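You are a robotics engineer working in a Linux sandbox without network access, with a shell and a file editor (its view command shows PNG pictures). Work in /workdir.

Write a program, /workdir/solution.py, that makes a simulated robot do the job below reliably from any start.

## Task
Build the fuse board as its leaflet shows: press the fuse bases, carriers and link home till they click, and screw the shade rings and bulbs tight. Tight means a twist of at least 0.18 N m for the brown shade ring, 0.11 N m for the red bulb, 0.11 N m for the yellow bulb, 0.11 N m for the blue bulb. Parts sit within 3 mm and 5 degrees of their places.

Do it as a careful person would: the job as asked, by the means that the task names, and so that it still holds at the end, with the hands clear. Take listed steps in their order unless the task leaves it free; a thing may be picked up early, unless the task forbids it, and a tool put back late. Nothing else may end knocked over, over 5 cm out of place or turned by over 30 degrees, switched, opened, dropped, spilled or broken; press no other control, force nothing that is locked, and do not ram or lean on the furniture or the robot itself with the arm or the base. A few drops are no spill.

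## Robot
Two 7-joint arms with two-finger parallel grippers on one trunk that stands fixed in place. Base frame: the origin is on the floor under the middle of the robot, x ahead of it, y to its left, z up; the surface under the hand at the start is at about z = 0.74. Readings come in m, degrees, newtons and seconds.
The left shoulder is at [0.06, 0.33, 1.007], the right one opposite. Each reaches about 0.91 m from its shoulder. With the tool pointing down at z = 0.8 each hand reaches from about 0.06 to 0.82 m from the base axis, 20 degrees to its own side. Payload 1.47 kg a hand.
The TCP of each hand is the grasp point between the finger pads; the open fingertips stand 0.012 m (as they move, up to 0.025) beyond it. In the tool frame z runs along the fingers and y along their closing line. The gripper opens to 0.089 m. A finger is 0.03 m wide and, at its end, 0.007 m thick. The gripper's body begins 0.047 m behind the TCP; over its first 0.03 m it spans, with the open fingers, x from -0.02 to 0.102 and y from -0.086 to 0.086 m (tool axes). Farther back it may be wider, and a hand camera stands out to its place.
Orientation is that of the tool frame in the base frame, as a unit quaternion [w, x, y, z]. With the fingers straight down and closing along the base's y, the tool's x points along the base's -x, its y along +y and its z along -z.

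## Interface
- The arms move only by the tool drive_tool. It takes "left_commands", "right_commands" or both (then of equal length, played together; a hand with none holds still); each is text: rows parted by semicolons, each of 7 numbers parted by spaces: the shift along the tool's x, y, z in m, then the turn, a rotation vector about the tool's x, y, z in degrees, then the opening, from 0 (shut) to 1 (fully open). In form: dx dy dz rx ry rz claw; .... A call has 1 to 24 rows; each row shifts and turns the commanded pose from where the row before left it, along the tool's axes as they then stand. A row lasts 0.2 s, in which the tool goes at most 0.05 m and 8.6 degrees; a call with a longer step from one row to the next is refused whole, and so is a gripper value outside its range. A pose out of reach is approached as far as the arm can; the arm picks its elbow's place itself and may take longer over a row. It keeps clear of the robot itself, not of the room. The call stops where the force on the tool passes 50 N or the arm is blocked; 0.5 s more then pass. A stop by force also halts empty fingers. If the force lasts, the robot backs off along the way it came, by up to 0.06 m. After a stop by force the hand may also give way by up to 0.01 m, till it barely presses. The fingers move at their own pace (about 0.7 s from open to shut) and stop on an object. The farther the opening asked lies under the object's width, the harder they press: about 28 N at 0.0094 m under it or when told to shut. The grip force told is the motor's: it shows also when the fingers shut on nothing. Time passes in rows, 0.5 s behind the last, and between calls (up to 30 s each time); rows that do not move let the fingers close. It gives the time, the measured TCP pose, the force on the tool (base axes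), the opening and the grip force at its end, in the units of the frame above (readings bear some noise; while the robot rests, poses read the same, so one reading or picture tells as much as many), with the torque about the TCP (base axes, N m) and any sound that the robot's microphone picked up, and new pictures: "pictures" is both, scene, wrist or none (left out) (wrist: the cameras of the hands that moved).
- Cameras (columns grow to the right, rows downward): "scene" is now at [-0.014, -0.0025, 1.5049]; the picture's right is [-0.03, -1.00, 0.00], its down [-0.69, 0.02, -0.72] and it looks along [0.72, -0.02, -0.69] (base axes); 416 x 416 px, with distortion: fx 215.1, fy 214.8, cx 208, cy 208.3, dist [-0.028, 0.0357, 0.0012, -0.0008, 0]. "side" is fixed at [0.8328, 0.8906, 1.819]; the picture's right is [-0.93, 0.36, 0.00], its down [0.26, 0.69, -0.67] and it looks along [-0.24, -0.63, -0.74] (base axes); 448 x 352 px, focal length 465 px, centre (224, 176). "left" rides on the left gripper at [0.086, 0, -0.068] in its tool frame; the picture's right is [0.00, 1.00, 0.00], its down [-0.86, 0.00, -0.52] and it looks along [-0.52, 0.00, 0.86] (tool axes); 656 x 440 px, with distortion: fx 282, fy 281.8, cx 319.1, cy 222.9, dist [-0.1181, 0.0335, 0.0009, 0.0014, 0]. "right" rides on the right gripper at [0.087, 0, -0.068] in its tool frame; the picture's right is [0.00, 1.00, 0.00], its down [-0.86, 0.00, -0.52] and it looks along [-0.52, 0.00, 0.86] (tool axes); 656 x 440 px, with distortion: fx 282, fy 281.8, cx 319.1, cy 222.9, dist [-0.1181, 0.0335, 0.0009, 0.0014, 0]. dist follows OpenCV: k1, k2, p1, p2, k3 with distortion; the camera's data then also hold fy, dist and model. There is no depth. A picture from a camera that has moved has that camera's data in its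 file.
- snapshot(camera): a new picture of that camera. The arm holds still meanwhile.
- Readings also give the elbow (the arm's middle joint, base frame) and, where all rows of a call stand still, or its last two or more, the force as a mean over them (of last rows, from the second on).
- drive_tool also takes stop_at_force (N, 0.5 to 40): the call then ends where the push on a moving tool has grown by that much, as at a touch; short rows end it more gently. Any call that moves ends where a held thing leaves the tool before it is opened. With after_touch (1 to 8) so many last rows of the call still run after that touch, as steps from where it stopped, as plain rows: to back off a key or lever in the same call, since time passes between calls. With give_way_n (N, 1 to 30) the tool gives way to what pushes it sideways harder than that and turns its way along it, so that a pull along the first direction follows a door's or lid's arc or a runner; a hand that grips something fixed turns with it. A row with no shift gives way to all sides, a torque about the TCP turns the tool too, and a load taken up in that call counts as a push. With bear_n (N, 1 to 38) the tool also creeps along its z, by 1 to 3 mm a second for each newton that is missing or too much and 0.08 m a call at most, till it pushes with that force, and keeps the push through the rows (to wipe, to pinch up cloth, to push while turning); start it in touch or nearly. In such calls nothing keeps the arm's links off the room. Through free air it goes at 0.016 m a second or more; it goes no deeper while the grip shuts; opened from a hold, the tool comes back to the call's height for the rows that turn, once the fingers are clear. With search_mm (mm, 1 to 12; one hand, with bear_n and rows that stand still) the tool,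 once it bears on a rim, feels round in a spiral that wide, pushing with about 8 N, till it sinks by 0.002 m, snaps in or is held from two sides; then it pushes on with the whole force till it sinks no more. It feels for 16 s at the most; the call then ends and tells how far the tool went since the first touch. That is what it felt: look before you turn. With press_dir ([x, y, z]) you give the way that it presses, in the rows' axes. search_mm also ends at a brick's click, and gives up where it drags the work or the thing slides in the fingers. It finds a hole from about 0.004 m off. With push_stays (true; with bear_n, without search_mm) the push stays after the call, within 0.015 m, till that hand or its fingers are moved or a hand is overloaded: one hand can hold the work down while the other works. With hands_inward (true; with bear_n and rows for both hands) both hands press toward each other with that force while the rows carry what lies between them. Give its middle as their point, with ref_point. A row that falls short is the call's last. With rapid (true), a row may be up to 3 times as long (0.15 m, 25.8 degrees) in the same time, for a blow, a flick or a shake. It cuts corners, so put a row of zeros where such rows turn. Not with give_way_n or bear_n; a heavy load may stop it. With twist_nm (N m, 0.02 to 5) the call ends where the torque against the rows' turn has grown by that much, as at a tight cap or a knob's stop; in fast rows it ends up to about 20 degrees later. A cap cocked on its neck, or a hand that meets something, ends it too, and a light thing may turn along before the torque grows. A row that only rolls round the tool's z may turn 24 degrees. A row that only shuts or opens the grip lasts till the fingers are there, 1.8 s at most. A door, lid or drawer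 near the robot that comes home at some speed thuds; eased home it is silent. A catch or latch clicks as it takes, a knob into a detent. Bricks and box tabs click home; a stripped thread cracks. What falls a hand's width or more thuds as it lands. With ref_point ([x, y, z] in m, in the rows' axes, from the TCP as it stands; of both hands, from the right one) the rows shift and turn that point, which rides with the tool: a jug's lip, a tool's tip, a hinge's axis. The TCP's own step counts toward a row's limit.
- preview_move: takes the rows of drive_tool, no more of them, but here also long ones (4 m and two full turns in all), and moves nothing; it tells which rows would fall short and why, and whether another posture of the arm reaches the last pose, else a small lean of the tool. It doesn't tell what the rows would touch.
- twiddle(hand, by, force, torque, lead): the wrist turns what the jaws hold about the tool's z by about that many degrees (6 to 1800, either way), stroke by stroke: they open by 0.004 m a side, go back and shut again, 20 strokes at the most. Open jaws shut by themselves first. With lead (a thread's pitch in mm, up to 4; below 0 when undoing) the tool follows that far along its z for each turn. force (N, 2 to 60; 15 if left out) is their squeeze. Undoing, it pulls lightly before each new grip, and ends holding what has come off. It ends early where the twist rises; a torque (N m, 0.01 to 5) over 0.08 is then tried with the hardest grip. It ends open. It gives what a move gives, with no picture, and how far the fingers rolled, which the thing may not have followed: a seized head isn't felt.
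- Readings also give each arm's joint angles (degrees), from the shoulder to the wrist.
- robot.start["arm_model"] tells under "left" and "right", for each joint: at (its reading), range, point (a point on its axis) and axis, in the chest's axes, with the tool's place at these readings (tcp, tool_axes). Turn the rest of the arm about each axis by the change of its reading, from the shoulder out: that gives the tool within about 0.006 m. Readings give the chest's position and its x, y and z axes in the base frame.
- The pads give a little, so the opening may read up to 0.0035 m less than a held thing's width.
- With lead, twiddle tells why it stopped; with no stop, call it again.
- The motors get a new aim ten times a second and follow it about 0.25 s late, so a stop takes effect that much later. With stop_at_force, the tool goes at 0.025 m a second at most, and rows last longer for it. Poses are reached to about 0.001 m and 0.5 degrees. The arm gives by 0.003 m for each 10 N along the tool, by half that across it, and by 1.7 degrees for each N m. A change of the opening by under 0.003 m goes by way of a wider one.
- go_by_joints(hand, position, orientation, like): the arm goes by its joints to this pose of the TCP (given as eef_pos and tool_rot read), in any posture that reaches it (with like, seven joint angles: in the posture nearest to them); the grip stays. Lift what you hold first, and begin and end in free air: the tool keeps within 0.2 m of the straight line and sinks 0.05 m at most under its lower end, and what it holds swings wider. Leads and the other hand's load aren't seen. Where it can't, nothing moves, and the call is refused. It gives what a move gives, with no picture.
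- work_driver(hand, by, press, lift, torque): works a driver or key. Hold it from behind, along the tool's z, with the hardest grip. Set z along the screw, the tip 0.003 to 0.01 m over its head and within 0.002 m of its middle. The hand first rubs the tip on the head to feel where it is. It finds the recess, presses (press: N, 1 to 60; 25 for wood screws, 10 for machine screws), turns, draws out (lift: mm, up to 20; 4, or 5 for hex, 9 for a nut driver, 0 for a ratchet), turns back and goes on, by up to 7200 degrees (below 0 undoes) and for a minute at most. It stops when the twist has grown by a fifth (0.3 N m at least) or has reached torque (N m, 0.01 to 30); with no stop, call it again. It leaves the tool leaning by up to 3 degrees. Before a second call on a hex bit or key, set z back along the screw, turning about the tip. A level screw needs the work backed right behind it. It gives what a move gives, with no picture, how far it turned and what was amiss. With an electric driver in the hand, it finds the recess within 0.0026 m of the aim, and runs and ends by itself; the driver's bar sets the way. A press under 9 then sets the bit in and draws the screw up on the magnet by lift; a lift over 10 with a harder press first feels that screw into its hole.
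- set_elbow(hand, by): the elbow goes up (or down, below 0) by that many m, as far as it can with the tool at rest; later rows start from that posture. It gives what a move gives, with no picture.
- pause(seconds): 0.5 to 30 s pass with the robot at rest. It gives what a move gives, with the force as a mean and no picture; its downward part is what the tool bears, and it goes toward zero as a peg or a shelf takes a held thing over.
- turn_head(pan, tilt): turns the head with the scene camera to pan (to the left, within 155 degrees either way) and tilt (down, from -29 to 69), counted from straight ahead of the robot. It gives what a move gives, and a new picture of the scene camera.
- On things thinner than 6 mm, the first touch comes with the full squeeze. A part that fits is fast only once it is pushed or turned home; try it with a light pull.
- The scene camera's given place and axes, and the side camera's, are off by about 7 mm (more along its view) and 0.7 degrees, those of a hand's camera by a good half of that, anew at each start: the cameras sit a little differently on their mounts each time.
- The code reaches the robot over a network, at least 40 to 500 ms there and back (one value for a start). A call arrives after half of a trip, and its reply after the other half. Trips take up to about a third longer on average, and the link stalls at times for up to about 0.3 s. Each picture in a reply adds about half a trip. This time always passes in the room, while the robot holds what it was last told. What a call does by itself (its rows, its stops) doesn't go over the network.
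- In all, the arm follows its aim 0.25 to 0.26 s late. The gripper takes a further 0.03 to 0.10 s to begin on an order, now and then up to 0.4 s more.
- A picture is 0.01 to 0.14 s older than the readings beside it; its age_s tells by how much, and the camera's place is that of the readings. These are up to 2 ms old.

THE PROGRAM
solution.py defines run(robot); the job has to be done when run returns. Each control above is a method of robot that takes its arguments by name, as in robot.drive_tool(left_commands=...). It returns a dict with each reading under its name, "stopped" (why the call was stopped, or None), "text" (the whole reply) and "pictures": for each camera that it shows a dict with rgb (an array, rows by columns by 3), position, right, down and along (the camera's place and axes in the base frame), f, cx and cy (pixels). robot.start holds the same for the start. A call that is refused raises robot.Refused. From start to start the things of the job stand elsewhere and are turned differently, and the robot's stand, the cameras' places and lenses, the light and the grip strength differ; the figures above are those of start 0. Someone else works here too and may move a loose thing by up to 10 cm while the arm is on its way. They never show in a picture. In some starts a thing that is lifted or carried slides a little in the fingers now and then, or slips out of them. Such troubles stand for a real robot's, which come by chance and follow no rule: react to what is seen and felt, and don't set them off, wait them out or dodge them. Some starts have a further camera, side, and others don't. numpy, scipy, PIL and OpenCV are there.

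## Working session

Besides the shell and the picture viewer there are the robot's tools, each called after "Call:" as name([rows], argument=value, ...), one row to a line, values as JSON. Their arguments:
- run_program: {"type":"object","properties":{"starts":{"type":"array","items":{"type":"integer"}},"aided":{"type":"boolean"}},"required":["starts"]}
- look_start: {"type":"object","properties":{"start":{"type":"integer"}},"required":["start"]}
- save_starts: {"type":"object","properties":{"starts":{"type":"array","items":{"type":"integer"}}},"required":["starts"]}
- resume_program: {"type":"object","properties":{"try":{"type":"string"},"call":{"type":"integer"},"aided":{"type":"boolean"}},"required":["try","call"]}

Start 0 reads:
time_s: 0.0
left_eef_pos: [0.4083, 0.2177, 1.0576]
left_tool_rot: [0.0, 0.0, 1.0, 0.0]
left_wrist_force: [-0.6, 0.4, -0.1]
left_torque: [-0.02, 0.01, 0.02]
left_finger_gap: 0.0889
left_finger_force: 0.1
left_joint angles: [37.2, -23.0, -15.8, 123.7, -6.2, 78.6, -156.1]
left_elbow: [0.0148, 0.3802, 1.2964]
right_eef_pos: [0.4206, -0.1932, 1.0137]
right_tool_rot: [0.0, 0.0, 1.0, 0.0]
right_wrist_force: [0.6, 0.0, -0.5]
right_torque: [0.0, 0.02, -0.03]
right_finger_gap: 0.0889
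right_finger_force: 0.1
right_joint angles: [80.7, -29.8, -49.6, 126.2, -23.1, 75.4, -138.7]
right_elbow: [0.0797, -0.4511, 1.2775]
chest position: [0.0, 0.0001, 1.0069]
chest axes: [[1.0, 0.0004, 0.0], [-0.0004, 1.0, 0.0], [0.0, 0.0, 1.0]]
head pan, tilt: [-1.7, 43.9]
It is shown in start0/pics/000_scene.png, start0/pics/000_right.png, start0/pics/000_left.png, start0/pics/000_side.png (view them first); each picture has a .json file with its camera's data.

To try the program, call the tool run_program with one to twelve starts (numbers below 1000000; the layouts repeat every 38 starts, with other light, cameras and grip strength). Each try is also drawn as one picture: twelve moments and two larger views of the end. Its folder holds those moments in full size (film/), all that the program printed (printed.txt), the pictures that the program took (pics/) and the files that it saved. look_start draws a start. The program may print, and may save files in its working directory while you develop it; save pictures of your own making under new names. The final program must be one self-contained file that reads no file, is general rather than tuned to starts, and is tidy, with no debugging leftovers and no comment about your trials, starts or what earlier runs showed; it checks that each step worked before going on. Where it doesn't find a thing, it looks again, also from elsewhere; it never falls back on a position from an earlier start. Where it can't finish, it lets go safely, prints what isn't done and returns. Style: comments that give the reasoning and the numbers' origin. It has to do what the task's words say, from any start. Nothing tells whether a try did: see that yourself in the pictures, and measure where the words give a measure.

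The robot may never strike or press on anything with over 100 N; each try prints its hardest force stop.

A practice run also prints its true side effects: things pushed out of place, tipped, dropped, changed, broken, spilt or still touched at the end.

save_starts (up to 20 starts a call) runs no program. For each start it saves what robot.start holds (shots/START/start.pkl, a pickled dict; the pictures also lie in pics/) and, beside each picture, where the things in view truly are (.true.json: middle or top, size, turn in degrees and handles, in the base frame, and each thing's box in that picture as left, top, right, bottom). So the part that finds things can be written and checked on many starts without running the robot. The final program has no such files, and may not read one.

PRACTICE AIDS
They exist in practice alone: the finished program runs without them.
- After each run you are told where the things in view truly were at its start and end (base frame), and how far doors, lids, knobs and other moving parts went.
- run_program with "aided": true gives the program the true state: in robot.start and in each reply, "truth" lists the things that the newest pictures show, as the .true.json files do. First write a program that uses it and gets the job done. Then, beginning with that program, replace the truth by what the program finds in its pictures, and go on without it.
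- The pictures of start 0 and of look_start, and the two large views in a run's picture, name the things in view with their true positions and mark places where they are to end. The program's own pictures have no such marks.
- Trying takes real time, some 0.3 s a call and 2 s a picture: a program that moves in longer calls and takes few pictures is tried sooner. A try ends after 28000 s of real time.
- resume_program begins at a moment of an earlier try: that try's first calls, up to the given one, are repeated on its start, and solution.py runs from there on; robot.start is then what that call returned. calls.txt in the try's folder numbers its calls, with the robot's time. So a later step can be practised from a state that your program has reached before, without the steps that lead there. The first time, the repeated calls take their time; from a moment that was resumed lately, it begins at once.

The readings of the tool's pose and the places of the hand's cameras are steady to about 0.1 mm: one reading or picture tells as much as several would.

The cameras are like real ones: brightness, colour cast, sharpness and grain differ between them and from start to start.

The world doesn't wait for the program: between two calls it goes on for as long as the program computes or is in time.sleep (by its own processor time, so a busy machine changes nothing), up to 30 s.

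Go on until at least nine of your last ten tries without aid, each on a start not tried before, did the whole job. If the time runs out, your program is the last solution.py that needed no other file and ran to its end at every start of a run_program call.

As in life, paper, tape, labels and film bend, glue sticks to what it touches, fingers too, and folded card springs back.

```bash
cd /workdir; ls -laR . | head -50; for f in start0/pics/*.json; do echo $f; cat $f; echo; done; nproc; free -g; python3 --version; pip list 2>/dev/null
```

```text
.:
total 16
drwxr-xr-x  4 agent agent 4096 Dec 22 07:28 .
drwxr-xr-x 22 root  root  4096 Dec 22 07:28 ..
drwxr-xr-x  2 agent agent 4096 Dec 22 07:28 pics
drwxr-xr-x  3 agent agent 4096 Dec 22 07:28 start0

./pics:
total 8
drwxr-xr-x 2 agent agent 4096 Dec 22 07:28 .
drwxr-xr-x 4 agent agent 4096 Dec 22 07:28 ..

./start0:
total 12
drwxr-xr-x 3 agent agent 4096 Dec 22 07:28 .
drwxr-xr-x 4 agent agent 4096 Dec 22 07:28 ..
drwxr-xr-x 2 agent agent 4096 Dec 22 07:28 pics

./start0/pics:
total 1252
drwxr-xr-x 2 agent agent   4096 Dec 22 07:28 .
drwxr-xr-x 3 agent agent   4096 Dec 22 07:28 ..
-rw-r--r-- 1 agent agent    270 Jan  1  1970 000_left.json
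-rw-r--r-- 1 agent agent 397767 Jan  1  1970 000_left.png
-rw-r--r-- 1 agent agent    271 Jan  1  1970 000_right.json
-rw-r--r-- 1 agent agent 358921 Jan  1  1970 000_right.png
-rw-r--r-- 1 agent agent    278 Jan  1  1970 000_scene.json
-rw-r--r-- 1 agent agent 233289 Jan  1  1970 000_scene.png
-rw-r--r-- 1 agent agent    197 Jan  1  1970 000_side.json
-rw-r--r-- 1 agent agent 261673 Jan  1  1970 000_side.png
start0/pics/000_left.json
{"position": [0.322, 0.2176, 1.1254], "right": [-0.0012, 1.0, 0.0007], "down": [0.857, 0.0006, 0.5153], "along": [0.5153, 0.0013, -0.857], "f": 282.0, "cx": 319.1, "cy": 222.9, "fy": 281.8, "dist": [-0.1181, 0.0335, 0.0009, 0.0014, 0], "model": "radial", "age_s": 0.027}
start0/pics/000_right.json
{"position": [0.334, -0.1919, 1.0804], "right": [-0.001, 1.0, 0.0005], "down": [0.8567, 0.0006, 0.5158], "along": [0.5158, 0.001, -0.8567], "f": 282.0, "cx": 319.1, "cy": 222.9, "fy": 281.8, "dist": [-0.1181, 0.0335, 0.0009, 0.0014, 0], "model": "radial", "age_s": 0.021}
start0/pics/000_scene.json
{"position": [-0.014, -0.0025, 1.5049], "right": [-0.0286, -0.9996, 0.0], "down": [-0.6934, 0.0198, -0.7202], "along": [0.7199, -0.0206, -0.6937], "f": 215.1, "cx": 208.0, "cy": 208.3, "fy": 214.8, "dist": [-0.028, 0.0357, 0.0012, -0.0008, 0], "model": "radial", "age_s": 0.034}
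start0/pics/000_side.json
{"position": [0.8328, 0.8906, 1.819], "right": [-0.9343, 0.3565, 0.0], "down": [0.2645, 0.6933, -0.6703], "along": [-0.2389, -0.6263, -0.7421], "f": 464.7, "cx": 224.0, "cy": 176.0, "age_s": 0.046}
2
               total        used        free      shared  buff/cache   available
Mem:               3           0           3           0           0           3
Swap:              0           0           0
Python 3.13.15
```

View /workdir/start0/pics/000_scene.png

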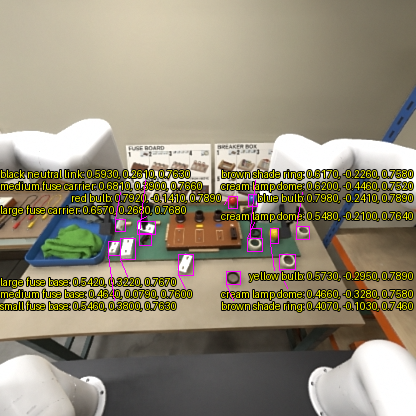

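View /workdir/start0/pics/000_right.png

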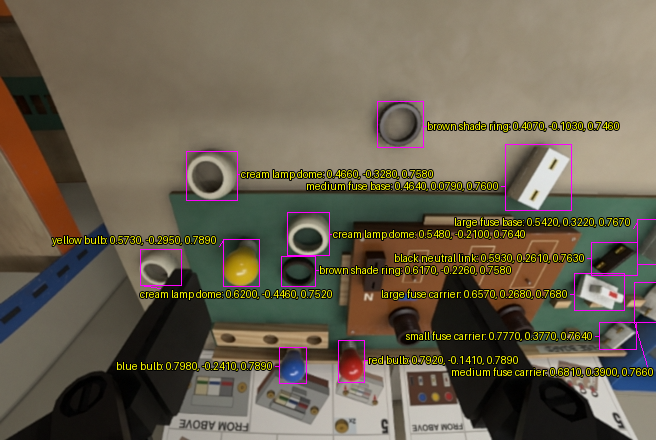

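View /workdir/start0/pics/000_left.png

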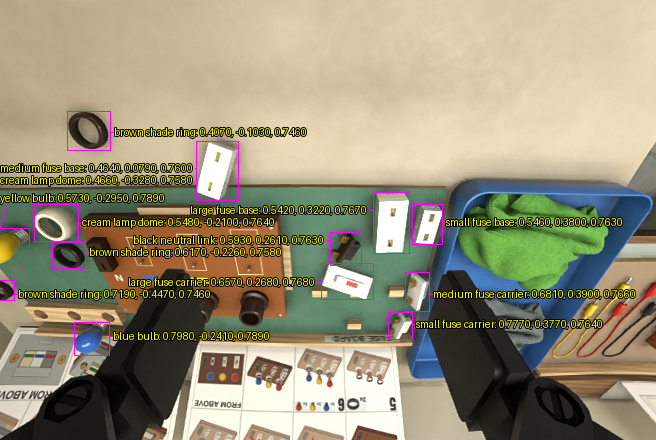

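View /workdir/start0/pics/000_side.png

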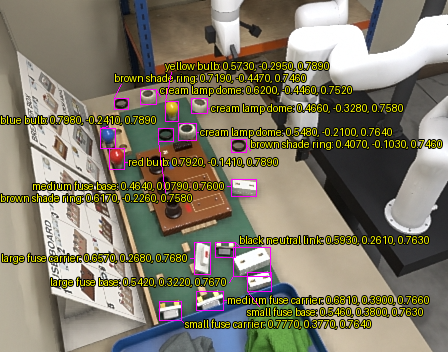

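Call:
save_starts(starts=[0,1,2,3,4,5,6,7,8,9,10,11,12,13,14,15,16,17,18,19])

```text
shots/0: start.pkl, pics/000_scene.true.json, pics/000_right.true.json, pics/000_left.true.json, pics/000_side.true.json
shots/1: start.pkl, pics/000_scene.true.json, pics/000_right.true.json, pics/000_left.true.json, pics/000_side.true.json
shots/2: start.pkl, pics/000_scene.true.json, pics/000_right.true.json, pics/000_left.true.json, pics/000_side.true.json
shots/3: start.pkl, pics/000_scene.true.json, pics/000_right.true.json, pics/000_left.true.json, pics/000_side.true.json
shots/4: start.pkl, pics/000_scene.true.json, pics/000_right.true.json, pics/000_left.true.json, pics/000_side.true.json
shots/5: start.pkl, pics/000_scene.true.json, pics/000_right.true.json, pics/000_left.true.json, pics/000_side.true.json
shots/6: start.pkl, pics/000_scene.true.json, pics/000_right.true.json, pics/000_left.true.json, pics/000_side.true.json
shots/7: start.pkl, pics/000_scene.true.json, pics/000_right.true.json, pics/000_left.true.json, pics/000_side.true.json
shots/8: start.pkl, pics/000_scene.true.json, pics/000_right.true.json, pics/000_left.true.json, pics/000_side.true.json
shots/9: start.pkl, pics/000_scene.true.json, pics/000_right.true.json, pics/000_left.true.json, pics/000_side.true.json
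shots/10: start.pkl, pics/000_scene.true.json, pics/000_right.true.json, pics/000_left.true.json, pics/000_side.true.json
shots/11: start.pkl, pics/000_scene.true.json, pics/000_right.true.json, pics/000_left.true.json, pics/000_side.true.json
shots/12: start.pkl, pics/000_scene.true.json, pics/000_right.true.json, pics/000_left.true.json, pics/000_side.true.json
shots/13: start.pkl, pics/000_scene.true.json, pics/000_right.true.json, pics/000_left.true.json, pics/000_side.true.json
shots/14: start.pkl, pics/000_scene.true.json, pics/000_right.true.json, pics/000_left.true.json, pics/000_side.true.json
shots/15: start.pkl, pics/000_scene.true.json, pics/000_right.true.json, pics/000_left.true.json, pics/000_side.true.json
shots/16: start.pkl, pics/000_scene.true.json, pics/000_right.true.json, pics/000_left.true.json, pics/000_side.true.json
shots/17: start.pkl, pics/000_scene.true.json, pics/000_right.true.json, pics/000_left.true.json, pics/000_side.true.json
shots/18: start.pkl, pics/000_scene.true.json, pics/000_right.true.json, pics/000_left.true.json, pics/000_side.true.json
shots/19: start.pkl, pics/000_scene.true.json, pics/000_right.true.json, pics/000_left.true.json, pics/000_side.true.json
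```

Call:
save_starts(starts=[20,21,22,23,24,25,26,27,28,29,30,31,32,33,34,35,36,37])

```text
shots/20: start.pkl, pics/000_scene.true.json, pics/000_right.true.json, pics/000_left.true.json, pics/000_side.true.json
shots/21: start.pkl, pics/000_scene.true.json, pics/000_right.true.json, pics/000_left.true.json, pics/000_side.true.json
shots/22: start.pkl, pics/000_scene.true.json, pics/000_right.true.json, pics/000_left.true.json, pics/000_side.true.json
shots/23: start.pkl, pics/000_scene.true.json, pics/000_right.true.json, pics/000_left.true.json, pics/000_side.true.json
shots/24: start.pkl, pics/000_scene.true.json, pics/000_right.true.json, pics/000_left.true.json, pics/000_side.true.json
shots/25: start.pkl, pics/000_scene.true.json, pics/000_right.true.json, pics/000_left.true.json, pics/000_side.true.json
shots/26: start.pkl, pics/000_scene.true.json, pics/000_right.true.json, pics/000_left.true.json, pics/000_side.true.json
shots/27: start.pkl, pics/000_scene.true.json, pics/000_right.true.json, pics/000_left.true.json, pics/000_side.true.json
shots/28: start.pkl, pics/000_scene.true.json, pics/000_right.true.json, pics/000_left.true.json, pics/000_side.true.json
shots/29: start.pkl, pics/000_scene.true.json, pics/000_right.true.json, pics/000_left.true.json, pics/000_side.true.json
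shots/30: start.pkl, pics/000_scene.true.json, pics/000_right.true.json, pics/000_left.true.json, pics/000_side.true.json
shots/31: start.pkl, pics/000_scene.true.json, pics/000_right.true.json, pics/000_left.true.json, pics/000_side.true.json
shots/32: start.pkl, pics/000_scene.true.json, pics/000_right.true.json, pics/000_left.true.json, pics/000_side.true.json
shots/33: start.pkl, pics/000_scene.true.json, pics/000_right.true.json, pics/000_left.true.json, pics/000_side.true.json
shots/34: start.pkl, pics/000_scene.true.json, pics/000_right.true.json, pics/000_left.true.json, pics/000_side.true.json
shots/35: start.pkl, pics/000_scene.true.json, pics/000_right.true.json, pics/000_left.true.json, pics/000_side.true.json
shots/36: start.pkl, pics/000_scene.true.json, pics/000_right.true.json, pics/000_left.true.json, pics/000_side.true.json
shots/37: start.pkl, pics/000_scene.true.json, pics/000_right.true.json, pics/000_left.true.json, pics/000_side.true.json
```

```bash
cd /workdir; ls shots/0 shots/0/pics; cat shots/0/pics/000_scene.true.json; echo; python3 -c "
import pickle,numpy as np
d=pickle.load(open('shots/0/start.pkl','rb'))
for k,v in d.items():
    if k=='pictures':
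        for c,p in v.items(): print(c,{a:(b.shape if a=='rgb' else b) for a,b in p.items()})
    else: print(k,v)
import scipy,cv2,PIL
print(np.__version__,scipy.__version__,cv2.__version__,PIL.__version__)
"; python3 -c "help('modules')" 2>/dev/null | tail -90; which gcc g++ cc
```

```text
shots/0:
pics
start.pkl

shots/0/pics:
000_left.json
000_left.png
000_left.true.json
000_right.json
000_right.png
000_right.true.json
000_scene.json
000_scene.png
000_scene.true.json
000_side.json
000_side.png
000_side.true.json
{"time_s": 0.0, "things": [{"name": "cream lamp dome", "centre": [0.548, -0.21, 0.764], "size": [0.057, 0.057, 0.024], "yaw": 90.0, "tilt": 0, "foot_top_z": [0.752, 0.776], "box": [247, 238, 262, 251]}, {"name": "cream lamp dome", "centre": [0.62, -0.446, 0.752], "size": [0.057, 0.057, 0.024], "yaw": 136.0, "tilt": 0, "foot_top_z": [0.74, 0.764], "box": [296, 226, 309, 239]}, {"name": "cream lamp dome", "centre": [0.466, -0.328, 0.758], "size": [0.057, 0.057, 0.024], "yaw": -65.0, "tilt": 13, "foot_top_z": [0.738, 0.778], "box": [279, 254, 295, 269]}, {"name": "large fuse base", "centre": [0.542, 0.322, 0.767], "size": [0.04, 0.086, 0.03], "yaw": -87.0, "tilt": 0, "foot_top_z": [0.752, 0.782], "box": [120, 238, 135, 259]}, {"name": "large fuse carrier", "centre": [0.657, 0.268, 0.768], "size": [0.038, 0.082, 0.038], "yaw": 157.0, "tilt": 33, "foot_top_z": [0.742, 0.795], "box": [137, 221, 155, 234]}, {"name": "brown shade ring", "centre": [0.407, -0.103, 0.746], "size": [0.05, 0.05, 0.013], "yaw": -6.0, "tilt": 0, "foot_top_z": [0.74, 0.753], "box": [226, 271, 240, 284]}, {"name": "red bulb", "centre": [0.792, -0.141, 0.789], "size": [0.044, 0.044, 0.073], "yaw": 171.0, "tilt": 0, "foot_top_z": [0.752, 0.825], "box": [228, 196, 237, 208]}, {"name": "medium fuse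 base", "centre": [0.464, 0.079, 0.76], "size": [0.033, 0.07, 0.026], "yaw": -111.0, "tilt": 10, "foot_top_z": [0.74, 0.78], "box": [178, 254, 193, 275]}, {"name": "medium fuse carrier", "centre": [0.681, 0.39, 0.766], "size": [0.031, 0.066, 0.038], "yaw": 91.0, "tilt": 115, "foot_top_z": [0.744, 0.789], "box": [115, 219, 125, 231]}, {"name": "brown shade ring", "centre": [0.719, -0.447, 0.746], "size": [0.05, 0.05, 0.013], "yaw": -38.0, "tilt": 0, "foot_top_z": [0.74, 0.753]}, {"name": "yellow bulb", "centre": [0.573, -0.295, 0.789], "size": [0.044, 0.044, 0.073], "yaw": 54.0, "tilt": 0, "foot_top_z": [0.752, 0.825], "box": [270, 228, 278, 243]}, {"name": "small fuse base", "centre": [0.546, 0.38, 0.763], "size": [0.027, 0.056, 0.022], "yaw": 87.0, "tilt": 0, "foot_top_z": [0.752, 0.774], "box": [108, 241, 120, 255]}, {"name": "small fuse carrier", "centre": [0.777, 0.377, 0.764], "size": [0.025, 0.052, 0.038], "yaw": -100.0, "tilt": 107, "foot_top_z": [0.747, 0.782]}, {"name": "brown shade ring", "centre": [0.617, -0.226, 0.758], "size": [0.05, 0.05, 0.013], "yaw": -89.0, "tilt": 0, "foot_top_z": [0.752, 0.765], "box": [250, 228, 261, 238]}, {"name": "blue bulb", "centre": [0.798, -0.241, 0.789], "size": [0.044, 0.044, 0.073], "yaw": 164.0, "tilt": 0, "foot_top_z": [0.752, 0.825], "box": [248, 194, 257, 206]}, {"name": "black neutral link", "centre": [0.593, 0.261, 0.763], "size": [0.022, 0.052, 0.036], "yaw": 65.0, "tilt": 104, "foot_top_z": [0.748, 0.778], "box": [139, 233, 151, 245]}]}
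stopped None
text time_s: 0.0
left_eef_pos: [0.4083, 0.2177, 1.0576]
left_tool_rot: [0.0, 0.0, 1.0, 0.0]
left_wrist_force: [-0.6, 0.4, -0.1]
left_torque: [-0.02, 0.01, 0.02]
left_finger_gap: 0.0889
left_finger_force: 0.1
left_joint angles: [37.2, -23.0, -15.8, 123.7, -6.2, 78.6, -156.1]
left_elbow: [0.0148, 0.3802, 1.2964]
right_eef_pos: [0.4206, -0.1932, 1.0137]
right_tool_rot: [0.0, 0.0, 1.0, 0.0]
right_wrist_force: [0.6, 0.0, -0.5]
right_torque: [0.0, 0.02, -0.03]
right_finger_gap: 0.0889
right_finger_force: 0.1
right_joint angles: [80.7, -29.8, -49.6, 126.2, -23.1, 75.4, -138.7]
right_elbow: [0.0797, -0.4511, 1.2775]
chest position: [0.0, 0.0001, 1.0069]
chest axes: [[1.0, 0.0004, 0.0], [-0.0004, 1.0, 0.0], [0.0, 0.0, 1.0]]
head pan, tilt: [-1.7, 43.9]
time_s 0.0
left_eef_pos [0.4083, 0.2177, 1.0576]
left_tool_rot [0.0, 0.0, 1.0, 0.0]
left_wrist_force [-0.6, 0.4, -0.1]
left_torque [-0.02, 0.01, 0.02]
left_finger_gap 0.0889
left_finger_force 0.1
left_joint angles [37.2, -23.0, -15.8, 123.7, -6.2, 78.6, -156.1]
left_elbow [0.0148, 0.3802, 1.2964]
right_eef_pos [0.4206, -0.1932, 1.0137]
right_tool_rot [0.0, 0.0, 1.0, 0.0]
right_wrist_force [0.6, 0.0, -0.5]
right_torque [0.0, 0.02, -0.03]
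right_finger_gap 0.0889
right_finger_force 0.1
right_joint angles [80.7, -29.8, -49.6, 126.2, -23.1, 75.4, -138.7]
right_elbow [0.0797, -0.4511, 1.2775]
chest position [0.0, 0.0001, 1.0069]
chest axes [[1.0, 0.0004, 0.0], [-0.0004, 1.0, 0.0], [0.0, 0.0, 1.0]]
head pan, tilt [-1.7, 43.9]
scene {'position': array([-0.014 , -0.0025,  1.5049]), 'right': array([-0.0286, -0.9996,  0.    ]), 'down': array([-0.6934,  0.0198, -0.7202]), 'along': array([ 0.7199, -0.0206, -0.6937]), 'f': 215.1, 'cx': 208.0, 'cy': 208.3, 'fy': 214.8, 'dist': array([-0.028 ,  0.0357,  0.0012, -0.0008,  0.    ]), 'model': 'radial', 'age_s': 0.034, 'rgb': (416, 416, 3)}
right {'position': array([ 0.334 , -0.1919,  1.0804]), 'right': array([-1.e-03,  1.e+00,  5.e-04]), 'down': array([8.567e-01, 6.000e-04, 5.158e-01]), 'along': array([ 0.5158,  0.001 , -0.8567]), 'f': 282.0, 'cx': 319.1, 'cy': 222.9, 'fy': 281.8, 'dist': array([-0.1181,  0.0335,  0.0009,  0.0014,  0.    ]), 'model': 'radial', 'age_s': 0.021, 'rgb': (440, 656, 3)}
left {'position': array([0.322 , 0.2176, 1.1254]), 'right': array([-1.2e-03,  1.0e+00,  7.0e-04]), 'down': array([8.570e-01, 6.000e-04, 5.153e-01]), 'along': array([ 0.5153,  0.0013, -0.857 ]), 'f': 282.0, 'cx': 319.1, 'cy': 222.9, 'fy': 281.8, 'dist': array([-0.1181,  0.0335,  0.0009,  0.0014,  0.    ]), 'model': 'radial', 'age_s': 0.027, 'rgb': (440, 656, 3)}
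side {'position': array([0.8328, 0.8906, 1.819 ]), 'right': array([-0.9343,  0.3565,  0.    ]), 'down': array([ 0.2645,  0.6933, -0.6703]), 'along': array([-0.2389, -0.6263, -0.7421]), 'f': 464.7, 'cx': 224.0, 'cy': 176.0, 'age_s': 0.046, 'rgb': (352, 448, 3)}
arm_model {'left': {'at': [37.21, -23.01, -15.81, 123.68, -6.24, 78.62, -156.14], 'range': [[-175.0, 175.0], [-116.0, 118.0], [-175.0, 175.0], [-3.0, 181.0], [-175.0, 175.0], [-95.0, 178.0], [-175.0, 175.0]], 'point': [[0.06, 0.33, 0.0], [0.06, 0.33, 0.0], [-0.0312, 0.3993, 0.2697], [0.0145, 0.3825, 0.2894], [0.3389, 0.2484, 0.2973], [0.3389, 0.2484, 0.2973], [0.4084, 0.2177, 0.2003]], 'axis': [[0.0, 0.0, -1.0], [0.6047, 0.7964, 0.0], [0.3113, -0.2364, -0.9205], [0.3821, 0.918, -0.1065], [-0.8967, 0.3962, 0.1975], [0.4041, 0.9147, 0.0], [0.0001, 0.0, 1.0]], 'slides': [False, False, False, False, False, False, False], 'tcp': [0.4084, 0.2177, 0.0505], 'tool_axes': [[-1.0, -0.0005, 0.0001], [-0.0005, 1.0, 0.0], [-0.0001, 0.0, -1.0]]}, 'right': {'at': [80.75, -29.82, -49.64, 126.21, -23.07, 75.35, -138.73], 'range': [[-175.0, 175.0], [-116.0, 118.0], [-175.0, 175.0], [-3.0, 181.0], [-175.0, 175.0], [-95.0, 178.0], [-175.0, 175.0]], 'point': [[0.06, -0.33, 0.0], [0.06, -0.33, 0.0], [0.0366, -0.4738, 0.2542], [0.0808, -0.4511, 0.2711], [0.3634, -0.2434, 0.2536], [0.3634, -0.2434, 0.2536], [0.4205, -0.1932, 0.1566]], 'axis': [[0.0, 0.0, 1.0], [-0.987, 0.1608, 0.0], [-0.08, -0.4908, 0.8676], [-0.5328, 0.7567, 0.379], [0.727, 0.6385, -0.2526], [-0.6599, 0.7513, -0.0002], [0.0004, 0.0, -1.0]], 'slides': [False, False, False, False, False, False, False], 'tcp': [0.4206, -0.1932, 0.0068], 'tool_axes': [[-1.0, -0.0004, -0.0004], [-0.0004, 1.0, 0.0], [0.0004, 0.0, -1.0]]}}
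2.3.5 1.16.1 4.12.0 12.3.0

Please wait a moment while I gather a list of all available modules...

OpenGL              _stat               fcntl               readline
PIL                 _statistics         filecmp             reprlib
__future__          _string             fileinput           resource
__hello__           _strptime           fnmatch             rlcompleter
__phello__          _struct             fractions           robot_link
_abc                _suggestions        fsspec              runpy
_aix_support        _symtable           ftplib              sched
_android_support    _sysconfig          functools           scipy
_apple_support      _sysconfigdata__linux_x86_64-linux-gnu gc                  secrets
_ast                _testbuffer         genericpath         select
_asyncio            _testcapi           getopt              selectors
_bisect             _testclinic         getpass             shelve
_blake2             _testclinic_limited gettext             shlex
_bz2                _testexternalinspection glfw                shutil
_codecs             _testimportmultiple glob                signal
_codecs_cn          _testinternalcapi   graphlib            site
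_codecs_hk          _testlimitedcapi    grp                 smtplib
_codecs_iso2022     _testmultiphase     gzip                socket
_codecs_jp          _testsinglephase    hashlib             socketserver
_codecs_kr          _thread             heapq               sqlite3
_codecs_tw          _threading_local    hmac                sre_compile
_collections        _tokenize           html                sre_constants
_collections_abc    _tracemalloc        http                sre_parse
_colorize           _typing             idlelib             ssl
_compat_pickle      _uuid               imaplib             stat
_compression        _warnings           importlib           statistics
_contextvars        _weakref            importlib_resources string
_csv                _weakrefset         inspect             stringprep
_ctypes             _xxtestfuzz         io                  struct
_ctypes_test        _zoneinfo           ipaddress           subprocess
_curses             abc                 itertools           symtable
_curses_panel       absl                json                sys
_datetime           antigravity         keyword             sysconfig
_dbm                argparse            linecache           syslog
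_decimal            array               locale              tabnanny
_elementtree        ast                 logging             tarfile
_functools          asyncio             lzma                tempfile
_gdbm               atexit              mailbox             termios
_hashlib            base64              marshal             test
_heapq              bdb                 math                textwrap
_imp                binascii            mimetypes           this
_interpchannels     bisect              mmap                threading
_interpqueues       builtins            modulefinder        time
_interpreters       bz2                 mujoco              timeit
_io                 cProfile            multiprocessing     tkinter
_ios_support        calendar            netrc               token
_json               cmath               ntpath              tokenize
_locale             cmd                 nturl2path          tomllib
_lsprof             code                numbers             trace
_lzma               codecs              numpy               traceback
_markupbase         codeop              opcode              tracemalloc
_md5                collections         operator            tty
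_multibytecodec     colorsys            optparse            turtle
_multiprocessing    compileall          os                  turtledemo
_opcode             concurrent          pathlib             types
_opcode_metadata    configparser        pdb                 typing
_operator           contextlib          pickle              typing_extensions
_osx_support        contextvars         pickletools         unicodedata
_pickle             copy                pkgutil             unittest
_posixshmem         copyreg             platform            urllib
_posixsubprocess    csv                 plistlib            uuid
_py_abc             ctypes              poplib              venv
_pydatetime         curses              posix               warnings
_pydecimal          cv2                 posixpath           wave
_pyio               dataclasses         pprint              weakref
_pylong             datetime            profile             webbrowser
_pyrepl             dbm                 pstats              wsgiref
_queue              decimal             pty                 xml
_random             difflib             pwd                 xmlrpc
_sha1               dis                 py_compile          xxlimited
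_sha2               doctest             pyclbr              xxlimited_35
_sha3               email               pydoc               xxsubtype
_signal             encodings           pydoc_data          zipapp
_sitebuiltins       ensurepip           pyexpat             zipfile
_socket             enum                queue               zipimport
_sqlite3            errno               quopri              zipp
_sre                etils               random              zlib
_ssl                faulthandler        re                  zoneinfo

Enter any module name to get more help.  Or, type "modules spam" to search
for modules whose name or summary contain the string "spam".
which: no gcc in (/usr/local/sbin:/usr/local/bin:/usr/sbin:/usr/bin:/sbin:/bin)
which: no g++ in (/usr/local/sbin:/usr/local/bin:/usr/sbin:/usr/bin:/sbin:/bin)
which: no cc in (/usr/local/sbin:/usr/local/bin:/usr/sbin:/usr/bin:/sbin:/bin)
```

```bash
cd /workdir; mkdir -p tmp; cat > tmp/m.py <<'E'
import pickle,numpy as np,cv2,sys
def ld(s): return pickle.load(open(f'/workdir/shots/{s}/start.pkl','rb'))
ims=[]
for s in range(12):
    d=ld(s); im=d['pictures']['scene']['rgb']
    im=cv2.resize(im[110:320,50:370],None,fx=2,fy=2,interpolation=cv2.INTER_CUBIC)
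    cv2.putText(im,str(s),(5,25),0,0.8,(255,0,0),2)
    ims.append(im)
cv2.imwrite('tmp/a.png',np.vstack([np.hstack(ims[i:i+3]) for i in range(0,12,3)])[...,::-1])
d=ld(0)
cv2.imwrite('tmp/b.png',cv2.resize(d['pictures']['left']['rgb'][::-1,::-1,::-1],None,fx=2.2,fy=2.2,interpolation=cv2.INTER_CUBIC))
E
python3 tmp/m.py
```

```text
(no output)
```

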